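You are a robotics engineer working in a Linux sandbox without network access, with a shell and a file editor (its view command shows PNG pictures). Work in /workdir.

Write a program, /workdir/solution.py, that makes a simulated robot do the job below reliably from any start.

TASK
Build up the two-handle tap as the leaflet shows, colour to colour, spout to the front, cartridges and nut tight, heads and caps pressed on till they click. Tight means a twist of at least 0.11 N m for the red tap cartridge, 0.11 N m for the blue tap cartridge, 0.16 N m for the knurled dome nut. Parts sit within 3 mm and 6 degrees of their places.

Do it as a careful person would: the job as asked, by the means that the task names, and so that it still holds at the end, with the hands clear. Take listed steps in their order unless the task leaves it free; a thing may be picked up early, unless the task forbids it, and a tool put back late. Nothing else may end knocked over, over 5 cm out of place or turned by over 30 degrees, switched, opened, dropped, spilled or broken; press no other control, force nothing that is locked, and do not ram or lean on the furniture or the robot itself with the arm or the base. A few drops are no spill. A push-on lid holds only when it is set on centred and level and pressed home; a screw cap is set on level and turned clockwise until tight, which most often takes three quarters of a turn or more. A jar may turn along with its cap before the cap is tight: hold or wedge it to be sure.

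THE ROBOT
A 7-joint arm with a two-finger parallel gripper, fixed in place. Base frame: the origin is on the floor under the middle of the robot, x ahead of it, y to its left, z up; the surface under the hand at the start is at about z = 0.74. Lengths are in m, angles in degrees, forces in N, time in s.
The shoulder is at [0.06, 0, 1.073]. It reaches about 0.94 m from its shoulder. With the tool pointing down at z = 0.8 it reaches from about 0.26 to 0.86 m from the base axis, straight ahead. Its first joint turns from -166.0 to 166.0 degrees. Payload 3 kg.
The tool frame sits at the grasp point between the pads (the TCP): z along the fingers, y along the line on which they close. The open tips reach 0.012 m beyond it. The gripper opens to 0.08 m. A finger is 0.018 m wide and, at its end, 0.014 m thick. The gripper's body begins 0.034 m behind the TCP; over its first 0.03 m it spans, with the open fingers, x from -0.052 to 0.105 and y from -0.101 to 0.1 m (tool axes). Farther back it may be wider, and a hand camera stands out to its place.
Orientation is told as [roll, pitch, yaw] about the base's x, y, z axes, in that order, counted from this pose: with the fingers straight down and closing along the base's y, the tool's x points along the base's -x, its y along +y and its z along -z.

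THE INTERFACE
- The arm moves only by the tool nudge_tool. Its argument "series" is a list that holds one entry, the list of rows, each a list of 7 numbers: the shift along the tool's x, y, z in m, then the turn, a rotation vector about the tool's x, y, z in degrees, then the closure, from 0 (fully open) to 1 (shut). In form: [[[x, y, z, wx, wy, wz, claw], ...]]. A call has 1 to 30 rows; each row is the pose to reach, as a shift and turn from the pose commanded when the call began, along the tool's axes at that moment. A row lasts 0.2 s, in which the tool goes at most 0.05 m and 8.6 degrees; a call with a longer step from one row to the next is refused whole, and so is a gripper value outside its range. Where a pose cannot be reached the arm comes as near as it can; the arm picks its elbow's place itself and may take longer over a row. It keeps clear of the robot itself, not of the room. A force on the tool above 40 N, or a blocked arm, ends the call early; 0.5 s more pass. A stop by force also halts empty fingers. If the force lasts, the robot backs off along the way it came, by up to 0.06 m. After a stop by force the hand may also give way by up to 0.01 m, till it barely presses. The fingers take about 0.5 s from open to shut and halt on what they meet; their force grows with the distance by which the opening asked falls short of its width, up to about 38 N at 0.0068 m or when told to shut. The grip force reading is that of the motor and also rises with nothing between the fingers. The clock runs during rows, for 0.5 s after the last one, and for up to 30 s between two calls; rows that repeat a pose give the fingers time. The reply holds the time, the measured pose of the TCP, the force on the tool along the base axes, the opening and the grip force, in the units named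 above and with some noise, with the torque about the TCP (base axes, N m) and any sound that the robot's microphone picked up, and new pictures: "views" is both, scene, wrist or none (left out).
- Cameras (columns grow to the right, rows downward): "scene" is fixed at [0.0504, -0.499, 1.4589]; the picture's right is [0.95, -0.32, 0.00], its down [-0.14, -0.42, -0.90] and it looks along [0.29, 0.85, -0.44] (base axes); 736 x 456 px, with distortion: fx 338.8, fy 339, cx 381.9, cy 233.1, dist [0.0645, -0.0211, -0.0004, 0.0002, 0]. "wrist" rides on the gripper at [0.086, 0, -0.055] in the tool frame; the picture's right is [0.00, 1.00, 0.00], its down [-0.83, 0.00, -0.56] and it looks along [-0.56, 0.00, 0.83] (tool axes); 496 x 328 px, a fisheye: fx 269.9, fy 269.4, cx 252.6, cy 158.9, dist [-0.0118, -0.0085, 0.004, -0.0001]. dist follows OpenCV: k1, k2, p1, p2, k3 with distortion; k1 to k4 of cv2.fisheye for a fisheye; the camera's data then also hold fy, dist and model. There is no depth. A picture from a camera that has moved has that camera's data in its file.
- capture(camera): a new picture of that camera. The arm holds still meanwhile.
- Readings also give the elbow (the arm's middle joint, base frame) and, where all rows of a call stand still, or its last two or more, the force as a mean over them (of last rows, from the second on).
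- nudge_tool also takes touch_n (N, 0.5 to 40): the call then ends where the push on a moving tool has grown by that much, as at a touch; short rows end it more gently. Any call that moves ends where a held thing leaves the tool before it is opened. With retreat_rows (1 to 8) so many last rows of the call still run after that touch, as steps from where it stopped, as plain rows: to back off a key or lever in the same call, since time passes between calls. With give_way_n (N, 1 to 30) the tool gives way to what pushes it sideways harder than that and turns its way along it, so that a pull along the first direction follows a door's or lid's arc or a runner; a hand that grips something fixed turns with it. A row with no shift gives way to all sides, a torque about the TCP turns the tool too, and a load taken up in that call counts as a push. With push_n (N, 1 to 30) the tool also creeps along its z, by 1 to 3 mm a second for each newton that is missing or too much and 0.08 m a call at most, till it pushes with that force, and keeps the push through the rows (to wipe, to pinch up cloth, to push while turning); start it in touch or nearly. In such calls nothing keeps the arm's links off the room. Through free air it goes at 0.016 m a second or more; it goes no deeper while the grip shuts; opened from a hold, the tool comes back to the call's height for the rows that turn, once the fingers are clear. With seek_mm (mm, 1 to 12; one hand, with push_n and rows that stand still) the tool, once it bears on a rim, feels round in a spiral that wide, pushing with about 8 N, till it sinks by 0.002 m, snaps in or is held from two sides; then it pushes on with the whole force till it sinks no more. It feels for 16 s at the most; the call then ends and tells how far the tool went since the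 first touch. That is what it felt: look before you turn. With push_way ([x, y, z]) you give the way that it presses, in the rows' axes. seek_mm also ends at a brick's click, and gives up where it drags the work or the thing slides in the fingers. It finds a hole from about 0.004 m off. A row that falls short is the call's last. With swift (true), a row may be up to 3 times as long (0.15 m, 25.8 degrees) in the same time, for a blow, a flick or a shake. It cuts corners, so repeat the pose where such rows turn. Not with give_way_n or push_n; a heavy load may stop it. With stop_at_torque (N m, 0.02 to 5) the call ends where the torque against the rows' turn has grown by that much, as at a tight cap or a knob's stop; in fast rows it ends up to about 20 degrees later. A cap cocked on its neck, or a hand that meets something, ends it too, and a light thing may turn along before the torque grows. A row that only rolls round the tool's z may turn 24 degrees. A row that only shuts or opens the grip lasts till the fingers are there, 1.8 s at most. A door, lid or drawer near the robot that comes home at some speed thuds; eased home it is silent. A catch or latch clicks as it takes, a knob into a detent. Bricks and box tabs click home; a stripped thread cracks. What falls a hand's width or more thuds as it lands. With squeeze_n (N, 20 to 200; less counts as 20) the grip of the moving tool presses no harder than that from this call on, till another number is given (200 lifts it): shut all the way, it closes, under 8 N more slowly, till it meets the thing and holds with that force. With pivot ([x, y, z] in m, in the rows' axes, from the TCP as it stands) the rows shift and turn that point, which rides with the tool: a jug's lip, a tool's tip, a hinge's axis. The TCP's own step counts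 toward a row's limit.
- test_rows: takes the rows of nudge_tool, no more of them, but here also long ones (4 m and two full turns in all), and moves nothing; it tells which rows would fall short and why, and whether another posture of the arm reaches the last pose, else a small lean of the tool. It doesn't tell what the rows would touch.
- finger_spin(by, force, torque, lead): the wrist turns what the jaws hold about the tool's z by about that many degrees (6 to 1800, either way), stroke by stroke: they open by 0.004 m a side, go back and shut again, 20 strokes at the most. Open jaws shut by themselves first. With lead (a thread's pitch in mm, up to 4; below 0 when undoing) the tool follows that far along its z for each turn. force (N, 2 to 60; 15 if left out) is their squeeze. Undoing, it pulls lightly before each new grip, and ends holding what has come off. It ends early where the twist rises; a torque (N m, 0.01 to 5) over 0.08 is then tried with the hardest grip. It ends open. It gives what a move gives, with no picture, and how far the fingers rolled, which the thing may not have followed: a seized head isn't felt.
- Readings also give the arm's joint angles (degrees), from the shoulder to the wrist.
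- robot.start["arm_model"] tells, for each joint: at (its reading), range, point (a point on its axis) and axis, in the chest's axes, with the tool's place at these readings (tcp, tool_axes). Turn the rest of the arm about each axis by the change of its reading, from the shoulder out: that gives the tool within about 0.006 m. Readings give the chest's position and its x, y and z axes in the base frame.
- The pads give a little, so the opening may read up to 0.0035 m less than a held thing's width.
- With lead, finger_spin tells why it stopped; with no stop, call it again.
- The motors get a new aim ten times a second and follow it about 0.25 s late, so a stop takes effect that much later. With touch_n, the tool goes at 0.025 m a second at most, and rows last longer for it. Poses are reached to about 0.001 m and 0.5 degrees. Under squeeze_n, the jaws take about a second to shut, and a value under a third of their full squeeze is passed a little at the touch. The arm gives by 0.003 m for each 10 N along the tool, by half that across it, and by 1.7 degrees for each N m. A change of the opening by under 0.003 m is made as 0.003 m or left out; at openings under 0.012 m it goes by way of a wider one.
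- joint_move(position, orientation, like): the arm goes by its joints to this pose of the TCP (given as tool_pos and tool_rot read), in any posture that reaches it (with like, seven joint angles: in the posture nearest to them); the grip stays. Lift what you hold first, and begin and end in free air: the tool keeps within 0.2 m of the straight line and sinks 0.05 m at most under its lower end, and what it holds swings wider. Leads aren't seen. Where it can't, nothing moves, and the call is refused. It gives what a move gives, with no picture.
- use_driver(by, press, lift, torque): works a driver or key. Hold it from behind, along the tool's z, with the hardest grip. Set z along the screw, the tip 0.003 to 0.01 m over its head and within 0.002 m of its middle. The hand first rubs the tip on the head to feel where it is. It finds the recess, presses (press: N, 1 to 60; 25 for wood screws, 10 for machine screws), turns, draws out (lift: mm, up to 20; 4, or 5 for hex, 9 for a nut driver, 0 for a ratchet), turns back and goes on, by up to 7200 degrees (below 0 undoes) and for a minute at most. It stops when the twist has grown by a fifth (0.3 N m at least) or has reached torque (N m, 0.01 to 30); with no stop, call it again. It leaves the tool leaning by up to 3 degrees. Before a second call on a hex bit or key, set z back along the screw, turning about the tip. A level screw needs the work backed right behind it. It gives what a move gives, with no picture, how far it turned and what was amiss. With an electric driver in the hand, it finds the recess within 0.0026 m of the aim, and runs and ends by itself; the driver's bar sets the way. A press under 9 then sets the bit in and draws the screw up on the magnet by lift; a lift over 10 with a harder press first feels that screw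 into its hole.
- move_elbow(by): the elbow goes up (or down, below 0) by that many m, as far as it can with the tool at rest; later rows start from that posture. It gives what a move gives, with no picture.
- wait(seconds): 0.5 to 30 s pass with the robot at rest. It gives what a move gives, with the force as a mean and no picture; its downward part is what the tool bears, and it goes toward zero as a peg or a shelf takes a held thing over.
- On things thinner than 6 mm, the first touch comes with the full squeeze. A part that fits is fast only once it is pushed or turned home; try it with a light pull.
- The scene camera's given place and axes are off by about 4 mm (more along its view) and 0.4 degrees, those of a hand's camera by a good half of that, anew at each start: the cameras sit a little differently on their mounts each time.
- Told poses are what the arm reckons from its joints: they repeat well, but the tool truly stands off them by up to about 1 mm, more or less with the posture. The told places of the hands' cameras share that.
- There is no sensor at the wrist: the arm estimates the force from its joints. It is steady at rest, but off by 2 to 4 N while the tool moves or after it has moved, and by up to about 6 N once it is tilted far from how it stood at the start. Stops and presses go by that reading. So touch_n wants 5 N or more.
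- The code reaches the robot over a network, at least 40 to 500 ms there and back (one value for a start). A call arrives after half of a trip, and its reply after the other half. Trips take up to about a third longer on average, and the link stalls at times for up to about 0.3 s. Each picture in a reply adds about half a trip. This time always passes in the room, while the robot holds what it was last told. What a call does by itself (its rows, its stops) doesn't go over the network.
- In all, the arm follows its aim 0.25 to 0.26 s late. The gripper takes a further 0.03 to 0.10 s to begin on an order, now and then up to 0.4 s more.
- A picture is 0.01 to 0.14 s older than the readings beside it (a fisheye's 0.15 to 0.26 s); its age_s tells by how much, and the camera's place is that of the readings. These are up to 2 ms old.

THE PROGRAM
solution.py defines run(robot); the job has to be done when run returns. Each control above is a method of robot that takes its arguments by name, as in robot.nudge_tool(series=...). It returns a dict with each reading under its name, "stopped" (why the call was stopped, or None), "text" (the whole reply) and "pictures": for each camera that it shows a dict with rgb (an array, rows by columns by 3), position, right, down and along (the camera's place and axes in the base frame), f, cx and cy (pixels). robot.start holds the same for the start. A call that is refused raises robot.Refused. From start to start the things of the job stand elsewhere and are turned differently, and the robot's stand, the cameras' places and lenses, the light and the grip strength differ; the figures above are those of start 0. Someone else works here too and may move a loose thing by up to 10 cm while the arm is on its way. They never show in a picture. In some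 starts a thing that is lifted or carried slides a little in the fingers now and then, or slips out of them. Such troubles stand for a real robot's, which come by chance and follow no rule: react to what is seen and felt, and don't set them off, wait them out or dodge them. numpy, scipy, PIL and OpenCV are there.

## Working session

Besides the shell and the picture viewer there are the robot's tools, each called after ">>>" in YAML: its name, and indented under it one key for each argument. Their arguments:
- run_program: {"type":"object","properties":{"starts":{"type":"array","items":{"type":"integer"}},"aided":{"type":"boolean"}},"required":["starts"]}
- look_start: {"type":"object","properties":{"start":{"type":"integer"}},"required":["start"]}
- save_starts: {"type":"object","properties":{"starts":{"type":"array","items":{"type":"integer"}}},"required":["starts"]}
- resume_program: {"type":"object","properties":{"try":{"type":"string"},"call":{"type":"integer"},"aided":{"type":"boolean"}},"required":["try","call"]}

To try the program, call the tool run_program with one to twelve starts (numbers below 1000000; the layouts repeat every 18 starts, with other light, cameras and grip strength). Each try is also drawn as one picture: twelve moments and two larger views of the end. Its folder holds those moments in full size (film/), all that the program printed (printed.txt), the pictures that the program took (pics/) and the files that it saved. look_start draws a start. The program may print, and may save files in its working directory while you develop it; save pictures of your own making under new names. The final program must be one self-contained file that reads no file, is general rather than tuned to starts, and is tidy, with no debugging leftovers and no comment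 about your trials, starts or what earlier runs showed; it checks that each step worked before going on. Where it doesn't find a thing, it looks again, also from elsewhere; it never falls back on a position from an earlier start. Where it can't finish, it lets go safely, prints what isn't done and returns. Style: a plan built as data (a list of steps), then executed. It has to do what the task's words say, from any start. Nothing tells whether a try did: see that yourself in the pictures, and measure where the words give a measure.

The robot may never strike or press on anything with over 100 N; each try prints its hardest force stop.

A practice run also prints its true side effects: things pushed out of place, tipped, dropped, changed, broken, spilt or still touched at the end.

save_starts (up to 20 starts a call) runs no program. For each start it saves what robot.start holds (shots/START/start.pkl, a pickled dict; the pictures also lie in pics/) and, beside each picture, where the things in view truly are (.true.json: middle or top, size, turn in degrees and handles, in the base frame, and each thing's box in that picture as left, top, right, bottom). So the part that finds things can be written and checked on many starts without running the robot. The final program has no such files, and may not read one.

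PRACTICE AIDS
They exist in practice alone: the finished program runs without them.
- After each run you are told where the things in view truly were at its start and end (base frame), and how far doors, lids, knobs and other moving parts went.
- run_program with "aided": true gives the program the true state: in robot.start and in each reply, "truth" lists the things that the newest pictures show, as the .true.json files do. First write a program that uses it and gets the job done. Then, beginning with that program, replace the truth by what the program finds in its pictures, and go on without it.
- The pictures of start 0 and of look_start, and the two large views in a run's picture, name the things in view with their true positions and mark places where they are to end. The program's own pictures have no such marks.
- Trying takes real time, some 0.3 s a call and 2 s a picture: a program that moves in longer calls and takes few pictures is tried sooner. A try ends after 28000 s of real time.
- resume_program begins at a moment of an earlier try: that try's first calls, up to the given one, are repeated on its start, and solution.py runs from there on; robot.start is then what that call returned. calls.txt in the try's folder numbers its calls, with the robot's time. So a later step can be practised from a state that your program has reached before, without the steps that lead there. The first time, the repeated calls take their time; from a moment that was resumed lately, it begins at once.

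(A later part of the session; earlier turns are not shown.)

```bash
cd /workdir; ls; wc -l src/*; cat src/10_head* src/20_view* src/30_fit*
```

```text
data
dev
old
pics
runs
shots
solution.py
src
start0
   85 src/10_head.py
  138 src/20_view.py
  216 src/30_fit.py
  114 src/35_parts.py
  155 src/40_arm.py
   71 src/50_tap.py
  184 src/55_find.py
  111 src/60_scene.py
  192 src/65_grips.py
  198 src/70_builder.py
  238 src/80_plan.py
 1702 total
"""Builds up the two-handle tap as its leaflet shows.

The robot finds the tap, calibrates its hand camera on it, maps the loose parts and then works
through PLAN. Lengths are in m and angles in degrees; the shapes of the parts are given in mm.
"""
import functools
import heapq
import itertools
from collections import namedtuple

import cv2
import numpy as np
from scipy.spatial import cKDTree
from scipy.spatial.transform import Rotation

MM = 0.001
X, Y, Z = np.eye(3)


def unit(v):
    v = np.asarray(v, float)
    return v / (np.linalg.norm(v, axis=-1, keepdims=True) + 1e-12)


def turn(axis, degrees):
    return Rotation.from_rotvec(unit(axis) * degrees, degrees=True).as_matrix()


def twist(vector):
    """Rotation matrix of a rotation vector in radians."""
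    return cv2.Rodrigues(np.asarray(vector, float))[0]


def angle_between(a, b):
    return np.degrees(np.arccos(np.clip(np.dot(unit(a), unit(b)), -1, 1)))


def swing(a, b):
    """The shortest rotation that takes direction a to direction b."""
    axis = np.cross(a, b)
    if np.linalg.norm(axis) < 1e-9:
        axis = np.cross(a, X if abs(unit(a)[0]) < 0.9 else Y)
    return turn(axis, angle_between(a, b))


def heading(v):
    return np.degrees(np.arctan2(v[1], v[0]))


def wrap(degrees):
    return (degrees + 180) % 360 - 180


class Pose:
    """A place p and axes R."""

    def __init__(self, p=(0, 0, 0), R=np.eye(3)):
        self.p, self.R = np.array(p, float), np.array(R, float)

    def __matmul__(self, other):
        return Pose(self.at(other.p), self.R @ other.R)

    def at(self, points):
        return np.asarray(points) @ self.R.T + self.p

    def local(self, points):
        return (np.asarray(points) - self.p) @ self.R

    def inverse(self):
        return Pose(-self.p @ self.R, self.R.T)

    def shifted(self, by):
        return Pose(self.p + by, self.R)

    def raised(self, by):
        return self.shifted(Z * by)

    def turned(self, R, about=None):
        about = self.p if about is None else about
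        return Pose(about + R @ (self.p - about), R @ self.R)

    @property
    def axis(self):
        return self.R[:, 2]


# ---------------------------------------------------------------- pictures

def ramp(x, zero, one):
    return np.clip((x - zero) / (one - zero), 0, 1)


def sample(image, px):
    """Bilinear samples of an image at an array of pixel places; zero outside it."""
    flat = np.asarray(px, np.float32).reshape(-1, 2)
    rows = np.full((-(-len(flat) // 1024) * 1024, 2), -9, np.float32)
    rows[:len(flat)] = flat
    out = cv2.remap(image, rows.reshape(-1, 1024, 2), None, cv2.INTER_LINEAR)
    return out.reshape(len(rows), -1)[:len(flat)].reshape(px.shape[:-1] + image.shape[2:])


def finger_hulls(width):
    """Corner points of the convex pieces of both fingers, in the tool frame."""
    levels = [(0.0115, 0.0, 0.0145), (-0.0055, 0.0, 0.0145), (-0.0055, 0.007, 0.015),
              (-0.021, 0.015, 0.027), (-0.04, 0.012, 0.027)]
    return [np.array([[x, side * (width / 2 + y), z] for z, *ys in pair for y in ys
                      for x in (-0.0095, 0.0095)])
            for side in (-1, 1) for pair in (levels[0:2], levels[2:4], levels[3:5])]


class Camera:
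    """What is learnt about a camera: its true pose in its told frame and how it shows the table."""

    def __init__(self, mount=Pose(), table_tint=(-0.1, 0.04)):
        self.mount, self.table_tint = mount, table_tint


class View:
    """A picture with its camera, and the tool pose and opening where it comes from the hand."""

    def __init__(self, picture, camera=Camera(), tool=None, width=0.08):
        self.picture, self.rgb, self.camera, self.tool, self.width = picture, picture["rgb"], camera, tool, width
        u, _, vt = np.linalg.svd(np.array([picture[k] for k in ("right", "down", "along")]).T)
        self.told = Pose(picture["position"], u @ vt)
        self.pose = self.told @ camera.mount
        self.focal = np.array([picture["f"], picture.get("fy", picture["f"])])
        self.centre = np.array([picture["cx"], picture["cy"]])
        self.fisheye = picture.get("model") == "fisheye"
        k = list(picture.get("dist", [0] * 5))
        self.lens = k[:4] if self.fisheye else [k[0], k[1], k[4], 0]
        self.cache = {}

    def through(self, camera):
        return View(self.picture, camera, self.tool, self.width)

    def stretch(self, t):
        k, t2 = self.lens, t * t
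        return 1 + t2 * (k[0] + t2 * (k[1] + t2 * (k[2] + t2 * k[3])))

    def project(self, points, pose=None):
        q = (pose or self.pose).local(points)
        r = np.hypot(q[..., 0], q[..., 1]) + 1e-12
        t = np.arctan2(r, q[..., 2])
        t = np.minimum(t, 1.7) if self.fisheye else np.tan(np.minimum(t, 1.02))
        return q[..., :2] * (t * self.stretch(t) / r)[..., None] * self.focal + self.centre

    def ray(self, px):
        m = (np.asarray(px, float) - self.centre) / self.focal
        t = bent = np.linalg.norm(m, axis=-1, keepdims=True) + 1e-12
        for _ in range(6):
            t = bent / self.stretch(t)
        t = t if self.fisheye else np.arctan(t)
        return np.concatenate([m / bent * np.sin(t), np.cos(t)], -1) @ self.pose.R.T

    def on_level(self, px, z):
        d = self.ray(px)
        return self.pose.p + d * (z - self.pose.p[2]) / np.minimum(d[..., 2:], -1e-6)

    def layer(self, name):
        """A map over the picture: 'free' (not the hand), 'tone' (for edges), 'tint' or a colour."""
        if name not in self.cache:
            make = {"free": self.free_map, "tone": self.tone_map, "tint": self.tint_map}.get(name, self.colour_maps)
            self.cache.update(make())
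        return self.cache[name]

    def read(self, name, points):
        return sample(self.layer(name), self.project(points))

    def free_map(self):
        free = np.ones(self.rgb.shape[:2], np.uint8)
        if self.tool is not None:
            body = np.array([[x, y, -0.033] for y in np.linspace(-0.1, 0.1, 21) for x in (-0.02, 0.02)])
            pieces = finger_hulls(self.width) + [body[i:i + 4] for i in range(0, 40, 2)]
            for piece in pieces:
                px = self.project(self.tool.at(piece)).round().astype(np.int32)
                cv2.fillConvexPoly(free, cv2.convexHull(px), 0)
            free[self.rgb.max(2) == 0] = 0
        free = cv2.erode(free, np.ones((5, 5), np.uint8), borderValue=0)
        return {"free": free.astype(np.float32)}

    def tone_map(self):
        r, g, b = np.log(cv2.GaussianBlur(self.rgb.astype(np.float32), (0, 0), 0.6) + 25).transpose(2, 0, 1)
        return {"tone": np.dstack([0.3 * r + 0.5 * g + 0.2 * b, 1.3 * (r - b), 1.0 * (2 * g - r - b)])}

    def tint_map(self):
        """Warmth, greenness and brightness; the first two hardly change with shade."""
        r, g, b = np.log(cv2.GaussianBlur(self.rgb.astype(np.float32), (0, 0), 0.7) + 8).transpose(2, 0, 1)
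        return {"tint": np.dstack([r - b, 2 * g - r - b, (r + g + b) / 3])}

    def colour_maps(self):
        warm, green, bright = (self.layer("tint") - [*self.camera.table_tint, 0]).transpose(2, 0, 1)
        maps = {"table": ramp(np.hypot(warm, green), 0.2, 0.09),
                "grey": ramp(warm, 0.08, 0.2) * ramp(warm, 0.58, 0.44) * ramp(abs(green), 0.3, 0.15),
                "wood": ramp(warm, 0.42, 0.56) * ramp(warm, 1.25, 1.0) * ramp(abs(green - 0.1), 0.28, 0.16),
                "brass": ramp(warm, 0.9, 1.2) * ramp(green, 0.25, 0.45),
                "red": ramp(warm, 0.4, 0.7) * ramp(green, -0.2, -0.5),
                "blue": ramp(warm, -0.18, -0.4) * ramp(green, -0.2, -0.1),
                "dark": ramp(bright - np.percentile(bright, 70), -0.45, -0.8) * ramp(abs(warm - 0.15), 0.5, 0.3)}
        return {name: m.astype(np.float32) for name, m in maps.items()}

    def blobs(self, name, least=3):
        """Pixel centres of the patches of one colour."""
        mask = self.layer(name) * self.layer("free") > 0.5
        _, _, stats, centres = cv2.connectedComponentsWithStats(mask.astype(np.uint8))
        return centres[1:][stats[1:, cv2.CC_STAT_AREA] >= least]

    def edge_profiles(self, points, tangents, reach):
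        """Edge strength across the projected model edges, in half-pixel steps.

        Returns the pixel places, their normals, the strengths and which points can be seen.
        """
        px = self.project(points)
        along = unit(self.project(points + 1e-4 * tangents) - px)
        normal = along[:, ::-1] * [1, -1]
        steps = np.arange(-reach - 1, reach + 1.01, 0.5)
        line = px[:, None] + steps[:, None] * normal[:, None]
        tone = sum(sample(self.layer("tone"), line + k * along[:, None]) for k in (-1, 0, 1)) / 3
        free = sample(self.layer("free"), line)
        strength = np.linalg.norm(tone[:, 4:] - tone[:, :-4], axis=-1)
        strength *= (free[:, 4:] > 0.99) & (free[:, :-4] > 0.99)
        middle = len(steps) // 2
        return px, normal, strength, free[:, middle - 3:middle + 4].min(1) > 0.99


# ---------------------------------------------------------------- shapes and their fit to pictures

def ring(radius, z, count):
    t = np.linspace(0, 2 * np.pi, count, endpoint=False)
    return np.stack([radius * np.cos(t), radius * np.sin(t), z + 0 * t], 1)


def line(a, b, spacing):
    return np.linspace(a, b, 2 + int(np.linalg.norm(np.subtract(b, a)) / spacing))


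class Lathe:
    """A turned solid. profile is a closed polygon of (radius, height); rims and walls are the
    corners and sides of it, by number, that show as edges; marks are further painted circles."""

    GRID = 0.25 * MM

    def __init__(self, profile, rims, walls, marks=(), at=(0, 0, 0)):
        self.profile, self.at = np.array(profile) * MM, np.array(at) * MM
        self.circles = [self.profile[i] for i in rims] + [np.array(m) * MM for m in marks]
        self.walls = [self.profile[[i, (i + 1) % len(profile)]] for i in walls]
        self.radius, self.height = self.profile.max(0)
        cells = (self.profile / self.GRID).round().astype(np.int32)
        solid = np.zeros(cells.max(0)[::-1] + 3, np.uint8)
        cv2.fillPoly(solid, [cells], 1)
        self.solid = cv2.erode(solid, np.ones((3, 3), np.uint8)).astype(bool)

    def holds(self, points):
        q = points - self.at
        r = np.minimum(np.hypot(q[..., 0], q[..., 1]) / self.GRID + 0.5, self.solid.shape[1] - 1)
        z = np.clip(q[..., 2] / self.GRID + 0.5, -1, self.solid.shape[0] - 1)
        return self.solid[np.floor(z).astype(int), r.astype(int)]

    def outline(self, eye):
        """Points and tangents of all edges for an eye at this place, hidden ones included."""
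        eye, points, tangents = eye - self.at, [], []
        for r, z in self.circles:
            points.append(ring(r, z, max(16, int(2 * np.pi * r / (1.8 * MM)))))
            tangents.append(np.cross(Z, points[-1]) / r)
        for (r0, z0), (r1, z1) in self.walls:
            cosine = (r0 + (eye[2] - z0) * (r1 - r0) / (z1 - z0)) / (np.hypot(*eye[:2]) + 1e-9)
            if abs(cosine) >= 1:
                continue
            count = max(1, int(np.hypot(r1 - r0, z1 - z0) / (1.5 * MM)))
            for t in np.arctan2(eye[1], eye[0]) + np.array([-1, 1]) * np.arccos(cosine):
                a, b = (np.array([r * np.cos(t), r * np.sin(t), z]) for r, z in ((r0, z0), (r1, z1)))
                points.append(a + (b - a) * ((np.arange(count) + 0.5) / count)[:, None])
                tangents.append(np.tile(unit(b - a), (count, 1)))
        return np.concatenate(points) + self.at, np.concatenate(tangents)

    def skin(self):
        rings = np.concatenate([line(a, b, 6 * MM)[:-1] for a, b in zip(self.profile, np.roll(self.profile, -1, 0))])
        return np.concatenate([ring(r, z, 1 + int(2 * np.pi * r / (5 * MM))) for r, z in rings]) + self.at


class Dome(Lathe):
    """A chrome dome on a drum. Its side mirrors the table, so its one clear edge is the mirrored horizon."""

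    def __init__(self, radius, drum, rise):
        t = np.linspace(0, np.pi / 2, 5)
        super().__init__([(0, 0), (radius, 0), *zip(radius * np.cos(t), drum + rise * np.sin(t))], [], [])
        self.drum, self.rise = drum * MM, rise * MM

    def outline(self, eye):
        out, points = ring(1, 0, 48), self.drum * Z
        for _ in range(2):
            sight = unit(eye - points)
            slope = np.arctan2(sight[..., 2], np.sum(sight * out, -1))[:, None] / 2
            t = np.arctan2(self.rise * np.sin(slope), 0.84 * self.radius * np.cos(slope))
            points = out * self.radius * (0.13 + 0.84 * np.cos(t)) + Z * (self.drum + self.rise * np.sin(t))
        return points, unit(np.roll(points, -1, 0) - np.roll(points, 1, 0))

    def holds(self, points):
        return super().holds(points + 2 * MM * Z)


class Box:
    """A block between two corners; one without height is a painted patch."""

    def __init__(self, low, high, spacing=5):
        self.low, self.high, self.spacing = np.array(low) * MM, np.array(high) * MM, spacing * MM
        corners = np.unique(list(itertools.product(*zip(self.low, self.high))), axis=0)
        edges = [line(a, b, 0.6 * self.spacing)[1:-1] for a, b in itertools.combinations(corners, 2)
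                 if np.sum(a != b) == 1 and np.linalg.norm(b - a) > 1.5 * self.spacing]
        self.points = np.concatenate(edges)
        self.tangents = np.concatenate([np.tile(unit(edge[-1] - edge[0]), (len(edge), 1)) for edge in edges])

    def holds(self, points):
        return np.all((points > self.low + 0.2 * MM) & (points < self.high - 0.2 * MM), -1)

    def outline(self, eye):
        return self.points, self.tangents

    def skin(self):
        points = np.array(list(itertools.product(*(line(a, b, self.spacing) for a, b in zip(self.low, self.high)))))
        return points[~self.holds(points) & ((points[:, 2] > self.low[2]) | (self.high[2] == self.low[2]))]


class Tube:
    """A round tube along a line of points."""

    def __init__(self, path, radius):
        path, self.radius = np.array(path) * MM, radius * MM
        self.segments = list(zip(path[:-1], path[1:]))

    def holds(self, points):
        inside = np.zeros(points.shape[:-1], bool)
        for a, b in self.segments:
            t = np.clip((points - a) @ (b - a) / np.sum((b - a) ** 2), 0, 1)
            inside |= np.linalg.norm(points - a - t[..., None] * (b - a), axis=-1) < self.radius - 0.4 * MM
        return inside

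    def outline(self, eye):
        points, tangents = [], []
        for a, b in self.segments:
            count = max(1, int(np.linalg.norm(b - a) / (2 * MM)))
            middle = a + (b - a) * ((np.arange(count) + 0.5) / count)[:, None]
            aside = self.radius * unit(np.cross(b - a, eye - middle))
            points += [middle + aside, middle - aside]
            tangents.append(np.tile(unit(b - a), (2 * count, 1)))
        return np.concatenate(points), np.concatenate(tangents)

    def skin(self):
        return np.concatenate([at + ring(self.radius, 0, 10) @ swing(Z, b - a).T
                               for a, b in self.segments for at in line(a, b, 6 * MM)])


class Shape:
    """A rigid thing made of pieces that may hide each other."""

    STEPS = np.geomspace(0.8, 70, 26)[:, None] * MM

    def __init__(self, *pieces):
        self.pieces = pieces
        self.skin = np.concatenate([piece.skin() for piece in pieces])

    def edges(self, view, pose):
        """Points and tangents, in the shape's own frame, of the edges that the view can show."""
        eye = pose.local(view.pose.p)
        points, tangents = map(np.concatenate, zip(*(piece.outline(eye) for piece in self.pieces)))
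        sight = unit(eye - points)
        rays = points[:, None] + sight[:, None] * self.STEPS
        seen = ~np.any([piece.holds(rays).any(1) for piece in self.pieces], 0)
        seen &= np.abs(np.sum(sight * tangents, 1)) < 0.97
        return points[seen], tangents[seen]


def edge_worth(strength):
    """From 0 for picture grain to 1 for a clear edge."""
    return strength ** 2 / (strength ** 2 + 0.16 ** 2)


def agreement(shape, pose, view):
    """How well the shape's edges show in the view (0 to 1), and the share of them that is in sight."""
    points, tangents = shape.edges(view, pose)
    _, _, strength, seen = view.edge_profiles(pose.at(points), tangents @ pose.R.T, 3)
    if seen.sum() < 8:
        return 0.0, 0.0
    worth = edge_worth(strength[seen])
    on, off = worth[:, 5:8].max(1), np.minimum(worth[:, :2].max(1), worth[:, -2:].max(1))
    return float(np.mean(on - 0.5 * off)), float(seen.mean())


def fit(shape, views, place, spread, reaches=(4, 3, 2, 1.5, 1.5)):
    """Parameters x with which the shape at place(x, view) lies best on the pictures' edges.

    spread is the size that each parameter is expected to have; reaches are the widths, in
    pixels, in which edges are looked for, round by round.
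    """
    spread = np.asarray(spread, float)
    x = np.zeros(len(spread))
    for reach in reaches:
        slopes, gaps, weights = [], [], []
        for view in views:
            pose = place(x, view)
            points, tangents = shape.edges(view, pose)
            px, normal, strength, seen = view.edge_profiles(pose.at(points), tangents @ pose.R.T, reach + 0.5)
            offsets = np.linspace(-reach - 0.5, reach + 0.5, strength.shape[1])
            left, mid, right = strength[:, :-2], strength[:, 1:-1], strength[:, 2:]
            merit = (mid >= left) * (mid > right) * edge_worth(mid / 2) * np.exp(-(offsets[1:-1] / reach) ** 2)
            pick = np.arange(len(px)), merit.argmax(1)
            bend = np.minimum(left[pick] - 2 * mid[pick] + right[pick], -1e-6)
            gaps.append(offsets[1:-1][pick[1]] + np.clip(0.25 * (left[pick] - right[pick]) / bend, -0.25, 0.25))
            weights.append(edge_worth(mid[pick]) * (merit[pick] > 0) * seen)
            moved = [view.project(place(x + 0.01 * step, view).at(points)) for step in np.diag(spread)]
            slopes.append(np.stack([np.sum((m - px) * normal, 1) * 100 for m in moved], 1))
        slope, gap, weight = map(np.concatenate, (slopes, gaps, weights))
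        step = np.zeros(len(x))
        for _ in range(5):
            w = weight / (1 + ((gap - slope @ step) / (0.33 * reach)) ** 2)
            step = np.linalg.solve(slope.T * w @ slope + np.eye(len(x)), slope.T @ (w * gap) - x / spread)
        x = x + step * spread
    return x


def best_shift(shape, pose, views, shifts):
    """Merits of the shape's edges for small shifts of its pose, summed over the views."""
    total = np.zeros(len(shifts))
    for view in views:
        points, tangents = shape.edges(view, pose)
        points, tangents = pose.at(points), tangents @ pose.R.T
        px = view.project(points)
        across = unit(view.project(points + 1e-4 * tangents) - px)[:, ::-1] * [1, -1]
        moved = view.project(points + shifts[:, None])
        tone = view.layer("tone")
        strength = np.linalg.norm(sample(tone, moved + across) - sample(tone, moved - across), axis=-1)
        free = sample(view.layer("free"), moved) > 0.99
        total += np.sum(np.where(free, edge_worth(strength), 0.2), 1) / len(px)
    return total / len(views)


def disc_grid(radius, step, a=X, b=Y):
    ticks = np.arange(-int(radius / step), int(radius / step) + 1) * step
    return np.array([i * a + j * b for i in ticks for j in ticks if np.hypot(i, j) <= radius * 1.01])
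```

```bash
cd /workdir; cat src/35_parts* src/40_arm* src/50_tap*
```

```text
# ---------------------------------------------------------------- the tap and its parts

TABLE = 0.74


def sleeve(inner, outer, height):
    return [(inner, 0), (outer, 0), (outer, height), (inner, height)]


BOSSES = [Lathe(sleeve(10, 15.7, 14.8), [1, 2, 3], [1], at=(u, 0, 44)) for u in (-90, 90)]
POST = Lathe([(0, 0), (10.7, 0), (10.7, 47.9), (9.3, 49.2), (5.5, 49.2), (5.5, 61.6), (4.7, 62.4), (0, 62.4)],
             [1, 2, 6], [1], at=(0, 0, 44))
MARKS = [Box((u - 18.3, -42.4, 18), (u + 18.3, -31.6, 18)) for u in (-90, 90)]
TAP = Shape(*BOSSES, POST, *MARKS)
TAP_BODY = Shape(*BOSSES, POST, Box((-140, -45, 0), (140, 45, 18)), Box((-118, -29, 18), (118, 29, 44)))


def patch(xs, ys, z):
    return np.array(list(itertools.product(xs, ys, [z])), float)


def stack(*points):
    return np.concatenate(points)


def sheath(path, radius):
    """Points round a line of points."""
    return stack(*(p + ring(radius, 0, 6) @ swing(Z, q - p).T for p, q in zip(path[:-1], path[1:])))


def lying(yaws, pitch=0, roll=0, low=0, high=0):
    """Ways to rest: axes, and the lowest and highest place of the origin."""
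    return [(turn(Z, yaw) @ turn(Y, pitch) @ turn(X, roll), low * MM, max(low, high) * MM) for yaw in yaws]


UPRIGHT = lying([0])
SLIDING, TURNING, TUMBLING = np.array([[1, 1, 0, 0, 0, 0], [1, 1, 0, 0, 0, 1], [1, 1, 1, 1, 1, 1]])


class Kind:
    """A kind of loose thing, and how it is told in pictures.

    probes are (colour, weight, points in mm); the very first point is the one searched for.
    freedom tells which shifts and turns of its pose are open.
    """

    def __init__(self, name, count, shape, probes, rests=UPRIGHT, freedom=SLIDING):
        self.name, self.count, self.shape, self.rests, self.freedom = name, count, shape, rests, freedom
        self.probes = [(colour, weight, np.array(points, float) * MM) for colour, weight, points in probes]
        low, high = shape.skin.min(0), shape.skin.max(0)
        self.middle, self.size = (low + high) / 2, np.linalg.norm(high - low) / 2
        self.changes = np.diag(np.repeat([3 * MM, 3 * MM / self.size], 3))[np.flatnonzero(freedom)]
        self.round = len(shape.pieces) == 1 and isinstance(shape.pieces[0], Lathe)
        self.ends = np.array([0 * Z, high[2] * Z] if self.round else [low, high])


BASE_RING = Kind(
    "base ring", 2, Shape(Lathe([(16.1, 0), (25, 0), (25, 6.5), (22.5, 8), (16.1, 8)], [0, 1, 2, 4], [1])),
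    [("grey", 1, ring(20, 8, 16)), ("table", 0.5, ring(8, 4, 6)), ("grey", -0.5, ring(31, 6, 12))])
GLIDE_RING = Kind(
    "glide ring", 2, Shape(Lathe(sleeve(11.3, 18, 5), [0, 1, 2, 3], [1])),
    [("grey", 1, ring(14.6, 4, 12)), ("table", 0.5, ring(4, 4, 4)), ("grey", -0.5, ring(23, 4, 12))])
SHROUD = Kind(
    "shroud", 2, Shape(Lathe([(19, 0), (20.5, 0), (20, 18), (18, 25), (13.2, 32), (7.8, 32), (7.8, 28)], [1, 4, 5], [1, 2, 3])),
    [("grey", 1, ring(11, 32, 12)), ("dark", 0.5, ring(3, 32, 4)), ("grey", -0.5, ring(25, 28, 12))])
NUT = Kind(
    "dome nut", 1, Shape(Dome(18, 15.5, 7.5)),
    [("grey", 1.5, stack(ring(3, 20, 3), ring(11, 20, 9))), ("dark", -0.5, ring(3, 24, 4)), ("grey", -0.5, ring(22, 20, 12))])
HEAD_SHAPE = Shape(Lathe([(0, 0), (22, 0), (22, 25), (19, 28), (8.8, 28), (8.8, 21), (0, 21)], [1, 3, 4], [1],
                         marks=[(22, 15.3), (22, 23.3)]))
CAP_SHAPE = Shape(Lathe([(0, 0), (7.6, 0), (7.6, 6.6), (11, 6.6), (11, 12.8), (6, 14.2), (0, 14.5)], [1, 3, 4], [1, 3]))
CARTRIDGE_SHAPE = Shape(Lathe([(0, 0), (9.3, 0), (9.3, 13.5), (12, 13.5), (12, 16), (10.3, 16), (10.3, 29.5), (7.1, 29.5),
                               (7.1, 40), (4, 40), (4, 53.5), (0, 53.5)], [1, 3, 4, 7, 8, 10], [1, 5, 7, 9]))
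HEAD, CAP, CARTRIDGE = {}, {}, {}
for hue, other in (("red", "blue"), ("blue", "red")):
    HEAD[hue] = Kind(f"{hue} head", 1, HEAD_SHAPE, [
        ("grey", 1.3, stack(ring(17, 28, 12), ring(4, 28, 3))), ("grey", -0.5, ring(28, 28, 12)),
        (hue, 1, ring(22, 20, 16)), (other, -1, ring(22, 20, 16))])
    CAP[hue] = Kind(f"{hue} cap", 1, CAP_SHAPE, [
        (hue, 1.5, stack(ring(2, 12, 2), ring(7, 12, 8))), (hue, -1, ring(16, 12, 12))])
    CARTRIDGE[hue] = Kind(f"{hue} cartridge", 1, CARTRIDGE_SHAPE, [
        ("brass", 1, line((0, 0, 20), (0, 0, 14), 3)), (hue, 1.5, line((0, 0, 33), (0, 0, 37), 3)),
        (other, -1.5, line((0, 0, 33), (0, 0, 37), 3)), ("brass", 0.3, line((0, 0, 46), (0, 0, 51), 3)),
        ("brass", -0.5, stack(ring(17, 20, 6), ring(13, 40, 6)))],
        lying([0], low=3) + lying(range(0, 360, 10), 102, low=14.6), TURNING)

SPOUT_PATH = np.array([(18, 0, 19), (40, 0, 19), (136, 0, 68), (160.3, 0, 68), (167.5, 0, 53.5), (167.5, 0, 47)])
SPOUT = Kind(
    "spout", 1, Shape(Lathe(sleeve(11.5, 18, 39), [0, 1, 2, 3], [1]), Tube(SPOUT_PATH, 8.5),
                      Lathe(sleeve(0, 10.2, 18), [1], [1], at=(167.5, 0, 29))),
    [("grey", 1.1, stack([(88, 0, 43.5)], line(*SPOUT_PATH[1:3], 12), SPOUT_PATH[3:], [(28, 0, 19)])),
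     ("grey", 0.4, stack(ring(14, 36, 8), ring(8, 20, 3))),
     ("grey", -0.7, sheath(line(*SPOUT_PATH[1:3], 25), 18))],
    [rest for way in ((0, 0, 14), (12, 0, 4), (17, 0, 18), (14, 25, 8, 20), (14, -25, 8, 20), (2, 80, 12, 24), (2, -80, 12, 24))
     for rest in lying(range(0, 360, 6), *way)], TUMBLING)
BLOCK = Kind(
    "valve block", 1, Shape(Box((-50, -28, 0), (50, 28, 16))),
    [("wood", 1.5, stack(patch([0], [0], 16), patch([-44, -15, 15, 44], [-22, 22], 16))),
     ("wood", -1, stack(patch([-40, 0, 40], [-37, 37], 16), patch([-59, 59], [-20, 0, 20], 16)))],
    lying(range(0, 180, 6)), TURNING)
REST = Kind(
    "spout rest", 1, Shape(Box((-30, -77, 0), (30, 106, 14)), Box((-22, -106, 0), (22, -77, 46)),
                           Lathe(sleeve(0, 9.5, 18), [2], [1], at=(0, 82, 14))),
    [("wood", 1.5, stack(patch([-23, 23], range(0, 101, 33), 12), patch([-23, 23], [-35, -70], 12), patch([-15, 15], [-85, -100], 44))),
     ("wood", -1, stack(patch([-39, 39], range(-100, 101, 40), 12), patch([-20, 20], [115], 12)))],
    lying(range(0, 360, 5)), TURNING)
LEAFLET = Kind(
    "leaflet", 1, Shape(Box((-210, 0, 0), (210, 328, 0), spacing=10)),
    [("table", 1, patch([-190, -160, 160, 190], [-4], 6)), ("table", 1, patch([-222, 222], [0, 15], 0)),
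     ("table", -1, patch(range(-200, 201, 50), [12], 0)), ("table", -1, patch([-200, 200], [12, 30, 60], 0))],
    lying(range(-20, 21, 2), roll=54), TURNING)
KINDS = [BLOCK, REST, SPOUT, BASE_RING, GLIDE_RING, SHROUD, NUT, *CARTRIDGE.values(), *HEAD.values(), *CAP.values()]


# ---------------------------------------------------------------- the arm

DOWN = np.diag([-1.0, 1.0, -1.0])
SHOULDER = np.array([0.06, 0.0, 1.073])
OPEN = 0.08
TOUCH = 8
CAMERA, CAMERA_LOOK = np.array([0.086, 0, -0.055]), unit([-0.56, 0, 0.83])


def hand(yaw, pitch=0.0, roll=0.0):
    """Tool axes. The camera looks along the heading yaw; a pitch below 0 lifts its look."""
    return Rotation.from_euler("xyz", [roll, pitch, yaw], degrees=True).as_matrix() @ DOWN


def rotation_vector(R):
    return Rotation.from_matrix(R).as_rotvec()


def dot(a, b):
    return np.sum(a * b, -1)


def yaw_of(p, R):
    """The yaw of tool poses, counted on through the range of the last joint, and that range's middle."""
    middle = np.degrees(np.arctan2(p[..., 1], p[..., 0] - SHOULDER[0])) + 45
    yaw = np.degrees(np.arctan2(-R[..., 1, 0] - R[..., 0, 1], R[..., 1, 1] - R[..., 0, 0]))
    return middle + wrap(yaw - middle), middle


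def lean_and_spin(tool):
    """The tool's axes as a lean from straight down and a yaw."""
    return rotation_vector(swing(-Z, tool.axis)), yaw_of(tool.p, tool.R)[0]


def between(a, b, step, spin):
    """Poses from a (left out) to b, at most step and spin apart."""
    (lean_a, yaw_a), (lean_b, yaw_b) = lean_and_spin(a), lean_and_spin(b)
    degrees = np.hypot(np.degrees(np.linalg.norm(lean_b - lean_a)), yaw_b - yaw_a) * (1 + 0.2 * np.linalg.norm(lean_a + lean_b))
    count = int(max(1, np.ceil(np.linalg.norm(b.p - a.p) / step), np.ceil(degrees / spin)))
    return [Pose(a.p + (b.p - a.p) * t, twist(lean_a + (lean_b - lean_a) * t) @ hand(yaw_a + (yaw_b - yaw_a) * t))
            for t in np.arange(1, count + 1) / count]


def wrist_centre(p, R):
    """Where the forearm ends when it leans toward the shoulder."""
    axis = R[..., 2]
    flange = p - 0.207 * axis
    home = SHOULDER - flange
    return flange + 0.088 * unit(home - dot(home, axis)[..., None] * axis)


def strain(p, R):
    """How awkward tool poses are for the arm: 0 at ease, infinite out of reach."""
    upper, fore, axis = 0.3266, 0.3928, R[..., 2]
    wrist = wrist_centre(p, R) - SHOULDER
    span = np.linalg.norm(wrist, axis=-1)
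    dip = (np.arcsin(-wrist[..., 2] / span) + np.radians(12.1)
           + np.arccos(np.clip((span ** 2 + fore ** 2 - upper ** 2) / (2 * span * fore), -1, 1)))
    under = -unit(wrist * [1, 1, 0]) * np.sin(dip)[..., None] - Z * np.cos(dip)[..., None]
    bend = np.degrees(np.arcsin(np.clip(dot(axis, under), -1, 1)))
    lean = np.degrees(np.arccos(np.clip(-axis[..., 2], -1, 1)))
    yaw, middle = yaw_of(p, R)
    cost = (lean / 25 + 2 * ramp(lean, 50, 72) + ((yaw - middle + 20) / 130) ** 2 + 2 * ramp(bend, 5, -30)
            + 0.6 * ramp(abs(span - 0.456), 0.225, 0.257))
    able = (span > 0.2) & (span < 0.713) & (abs(yaw - middle) < 140) & (bend > -30) & (lean < 72)
    return np.where(able, cost, np.inf)


def reachable(tool):
    return strain(tool.p, tool.R) < np.inf


def viewpoint(target, yaw, pitch, distance):
    """The tool pose from which the hand's camera looks at the target."""
    R = hand(yaw, pitch)
    return Pose(target - R @ (CAMERA + distance * CAMERA_LOOK), R)


class Arm:
    """The robot's controls, in terms of poses in the base frame.

    tool is the measured pose and aim the commanded one, which rows start from.
    """

    def __init__(self, robot):
        self.robot, self.opening, self.camera, self.snaps = robot, OPEN, Camera(), 0
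        self.read(robot.start)

    def read(self, reply, aim=None):
        roll, pitch, yaw = reply["tool_rot"]
        self.tool = Pose(reply["tool_pos"], hand(yaw, pitch, roll))
        self.width, self.force = reply["gripper_width"], np.array(reply["wrist_force"])
        self.torque, self.text, self.pictures = np.array(reply["wrist_torque"]), reply["text"], reply.get("pictures")
        self.stopped = reply["stopped"] or ("out of reach" if "out of reach" in self.text else None)
        self.snaps += any(word in str(reply.get("heard")) for word in ("snap", "click"))
        self.aim = aim if aim and not self.stopped else self.tool

    def rows(self, poses):
        steps = [self.aim.inverse() @ pose for pose in poses]
        claw = float(np.clip(1 - self.opening / OPEN, 0, 1))
        return [[*s.p.tolist(), *np.degrees(rotation_vector(s.R)).tolist(), claw] for s in steps]

    def follow(self, poses, **options):
        """Runs through the poses, a row each; false where a call was stopped."""
        for i in range(0, len(poses), 30):
            part = poses[i:i + 30]
            self.read(self.robot.nudge_tool(series=[self.rows(part)], **options), part[-1])
            if self.stopped:
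                return False
        return True

    def can(self, *poses):
        """Whether the joints allow the way through the poses."""
        way = [pose for a, b in zip((self.aim,) + poses, poses) for pose in between(a, b, 0.3, 50)]
        try:
            return "fall short" not in self.robot.test_rows(series=[self.rows(way)])["text"]
        except self.robot.Refused:
            return False

    def trust(self, share):
        """In free air the measured pose tells where the commanded one has drifted to."""
        off = self.aim.inverse() @ self.tool
        self.aim = self.aim @ Pose(share * off.p, twist(share * rotation_vector(off.R)))

    def move(self, *poses, step=0.04, spin=8.0, **options):
        """Goes in straight lines through the poses."""
        way = []
        for a, b in zip((self.aim,) + poses, poses):
            way += way[-1:] + between(a, b, step, spin)
        done = self.follow(way, **options)
        self.trust(0.4)
        return done

    def settle(self, pose, within=0.45 * MM):
        """Steps up and back until the joints' friction leaves the tool straight over the pose."""
        for _ in range(3):
            if np.linalg.norm((self.tool.p - pose.p)[:2]) < within or self.stopped:
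                break
            self.follow([pose.raised(1.5 * MM), pose, pose], touch_n=TOUCH)
            self.trust(0.6)

    def grip(self, opening, **options):
        self.opening = min(opening, OPEN)
        self.follow([self.aim], **options)

    def push(self, force, rows=8, **options):
        """Presses straight down."""
        self.follow([self.aim] * rows, push_n=force, push_way=(-self.aim.R[2]).tolist(), **options)
        self.aim = self.tool

    def look(self):
        self.follow([self.aim], views="wrist")
        return View(self.pictures["wrist"], self.camera, self.tool, self.width)


# ---------------------------------------------------------------- finding the tap

def tap_colour_spots():
    """(colour, weight, points in the tap's frame) by which the bare tap is known."""
    turns = np.arange(4) * np.pi / 2
    spots = [("brass", 1.0, [(u + 12 * np.cos(t), 12 * np.sin(t), z) for t in turns for z in (49, 57)])
             for u in (-90, 90)]
    spots += [("brass", 1.5, [(a, a, z) for a in (-4, 4) for z in (54, 69, 84, 99)]),
              ("red", 1.0, [(-90 + u, -37, 18) for u in (-12, 0, 12)]),
              ("blue", 0.7, [(90 + u, -37, 18) for u in (-12, 0, 12)]),
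              ("dark", 1.0, [(u, -43, 18) for u in (-130, -50, -20, 20, 50, 130)]
               + [(u, v, 18) for u in (-133, 133) for v in (-20, 20)])]
    return [(colour, weight, np.array(points) * MM) for colour, weight, points in spots]


def guess_tap(views):
    """Rough poses of the tap from its colours, each with its merit, the best first."""
    spots = tap_colour_spots()
    maps = [{colour: cv2.GaussianBlur(cv2.dilate(view.layer(colour), np.ones((3, 3))), (0, 0), 1)
             for colour, _, _ in spots} for view in views]

    def merit(tries):
        c, s = np.cos(tries[:, 2:]), np.sin(tries[:, 2:])
        total = np.zeros((len(views), len(tries)))
        for colour, weight, points in spots:
            u, v, z = points.T
            places = np.stack([tries[:, :1] + c * u - s * v, tries[:, 1:2] + s * u + c * v, TABLE + z + 0 * c], -1)
            for i, view in enumerate(views):
                total[i] += weight * sample(maps[i][colour], view.project(places)).mean(1)
        return (total.max(0) + total.sum(0)) / 2

    seeds = np.concatenate([view.on_level(view.blobs("brass"), TABLE + 0.05) for view in views])
    tries = np.array([(x - u * np.cos(t), y - u * np.sin(t), t) for x, y, _ in seeds if np.hypot(x, y) < 1.1
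                      for u in (-0.09, 0.09) for t in np.radians(np.arange(0, 360, 4))])
    if not len(tries):
        return []
    tries = tries[np.argsort(-merit(tries))[:20]]
    moves = np.array(list(itertools.product((-1, 0, 1), repeat=3))) * [MM, MM, 0.01]
    for size in (8, 4, 4, 2, 2, 1, 1):
        near = tries[:, None] + size * moves
        tries = near[np.arange(len(near)), merit(near.reshape(-1, 3)).reshape(len(near), -1).argmax(1)]
    found = []
    for worth, (x, y, t) in sorted(zip(merit(tries), tries.tolist()), reverse=True):
        pose = Pose([x, y, TABLE], turn(Z, np.degrees(t)))
        if all(np.linalg.norm(pose.at(0.1 * X) - other.at(0.1 * X)) > 0.04 for _, other in found):
            found.append((worth, pose))
    return found


def calibrate(views, guess):
    """The tap's pose and the hand's camera, from views of the tap, and the worst agreement."""
    def mount_of(x):
        return Pose(x[4:7], twist(x[7:10]))

    def tap_of(x):
        return guess.turned(twist(x[3] * Z)).shifted(x[:3])

    def place(x, view):
        return view.pose @ (view.told @ mount_of(x)).inverse() @ tap_of(x)

    spread = [0.005, 0.005, 0.001, 0.02, 0.003, 0.003, 0.004, 0.005, 0.005, 0.005]
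    results = []
    for reaches in ((10, 7, 5, 3, 2, 1.5, 1.5, 1.5), (5, 5, 4, 3, 2, 1.5, 1.5, 1.5)):
        x = fit(TAP, views, place, spread, reaches)
        results.append((min(agreement(TAP, place(x, view), view)[0] for view in views), x))
    worst, x = max(results, key=lambda result: result[0])
    before = tap_of(x).at(np.array(list(itertools.product(np.arange(-0.2, 0.2, 0.01), np.arange(-0.2, -0.06, 0.01), [0]))))
    tints = np.concatenate([view.read("tint", before)[view.read("free", before) > 0.99] for view in views])
    return tap_of(x), Camera(mount_of(x), np.median(tints, 0)[:2]), worst
```

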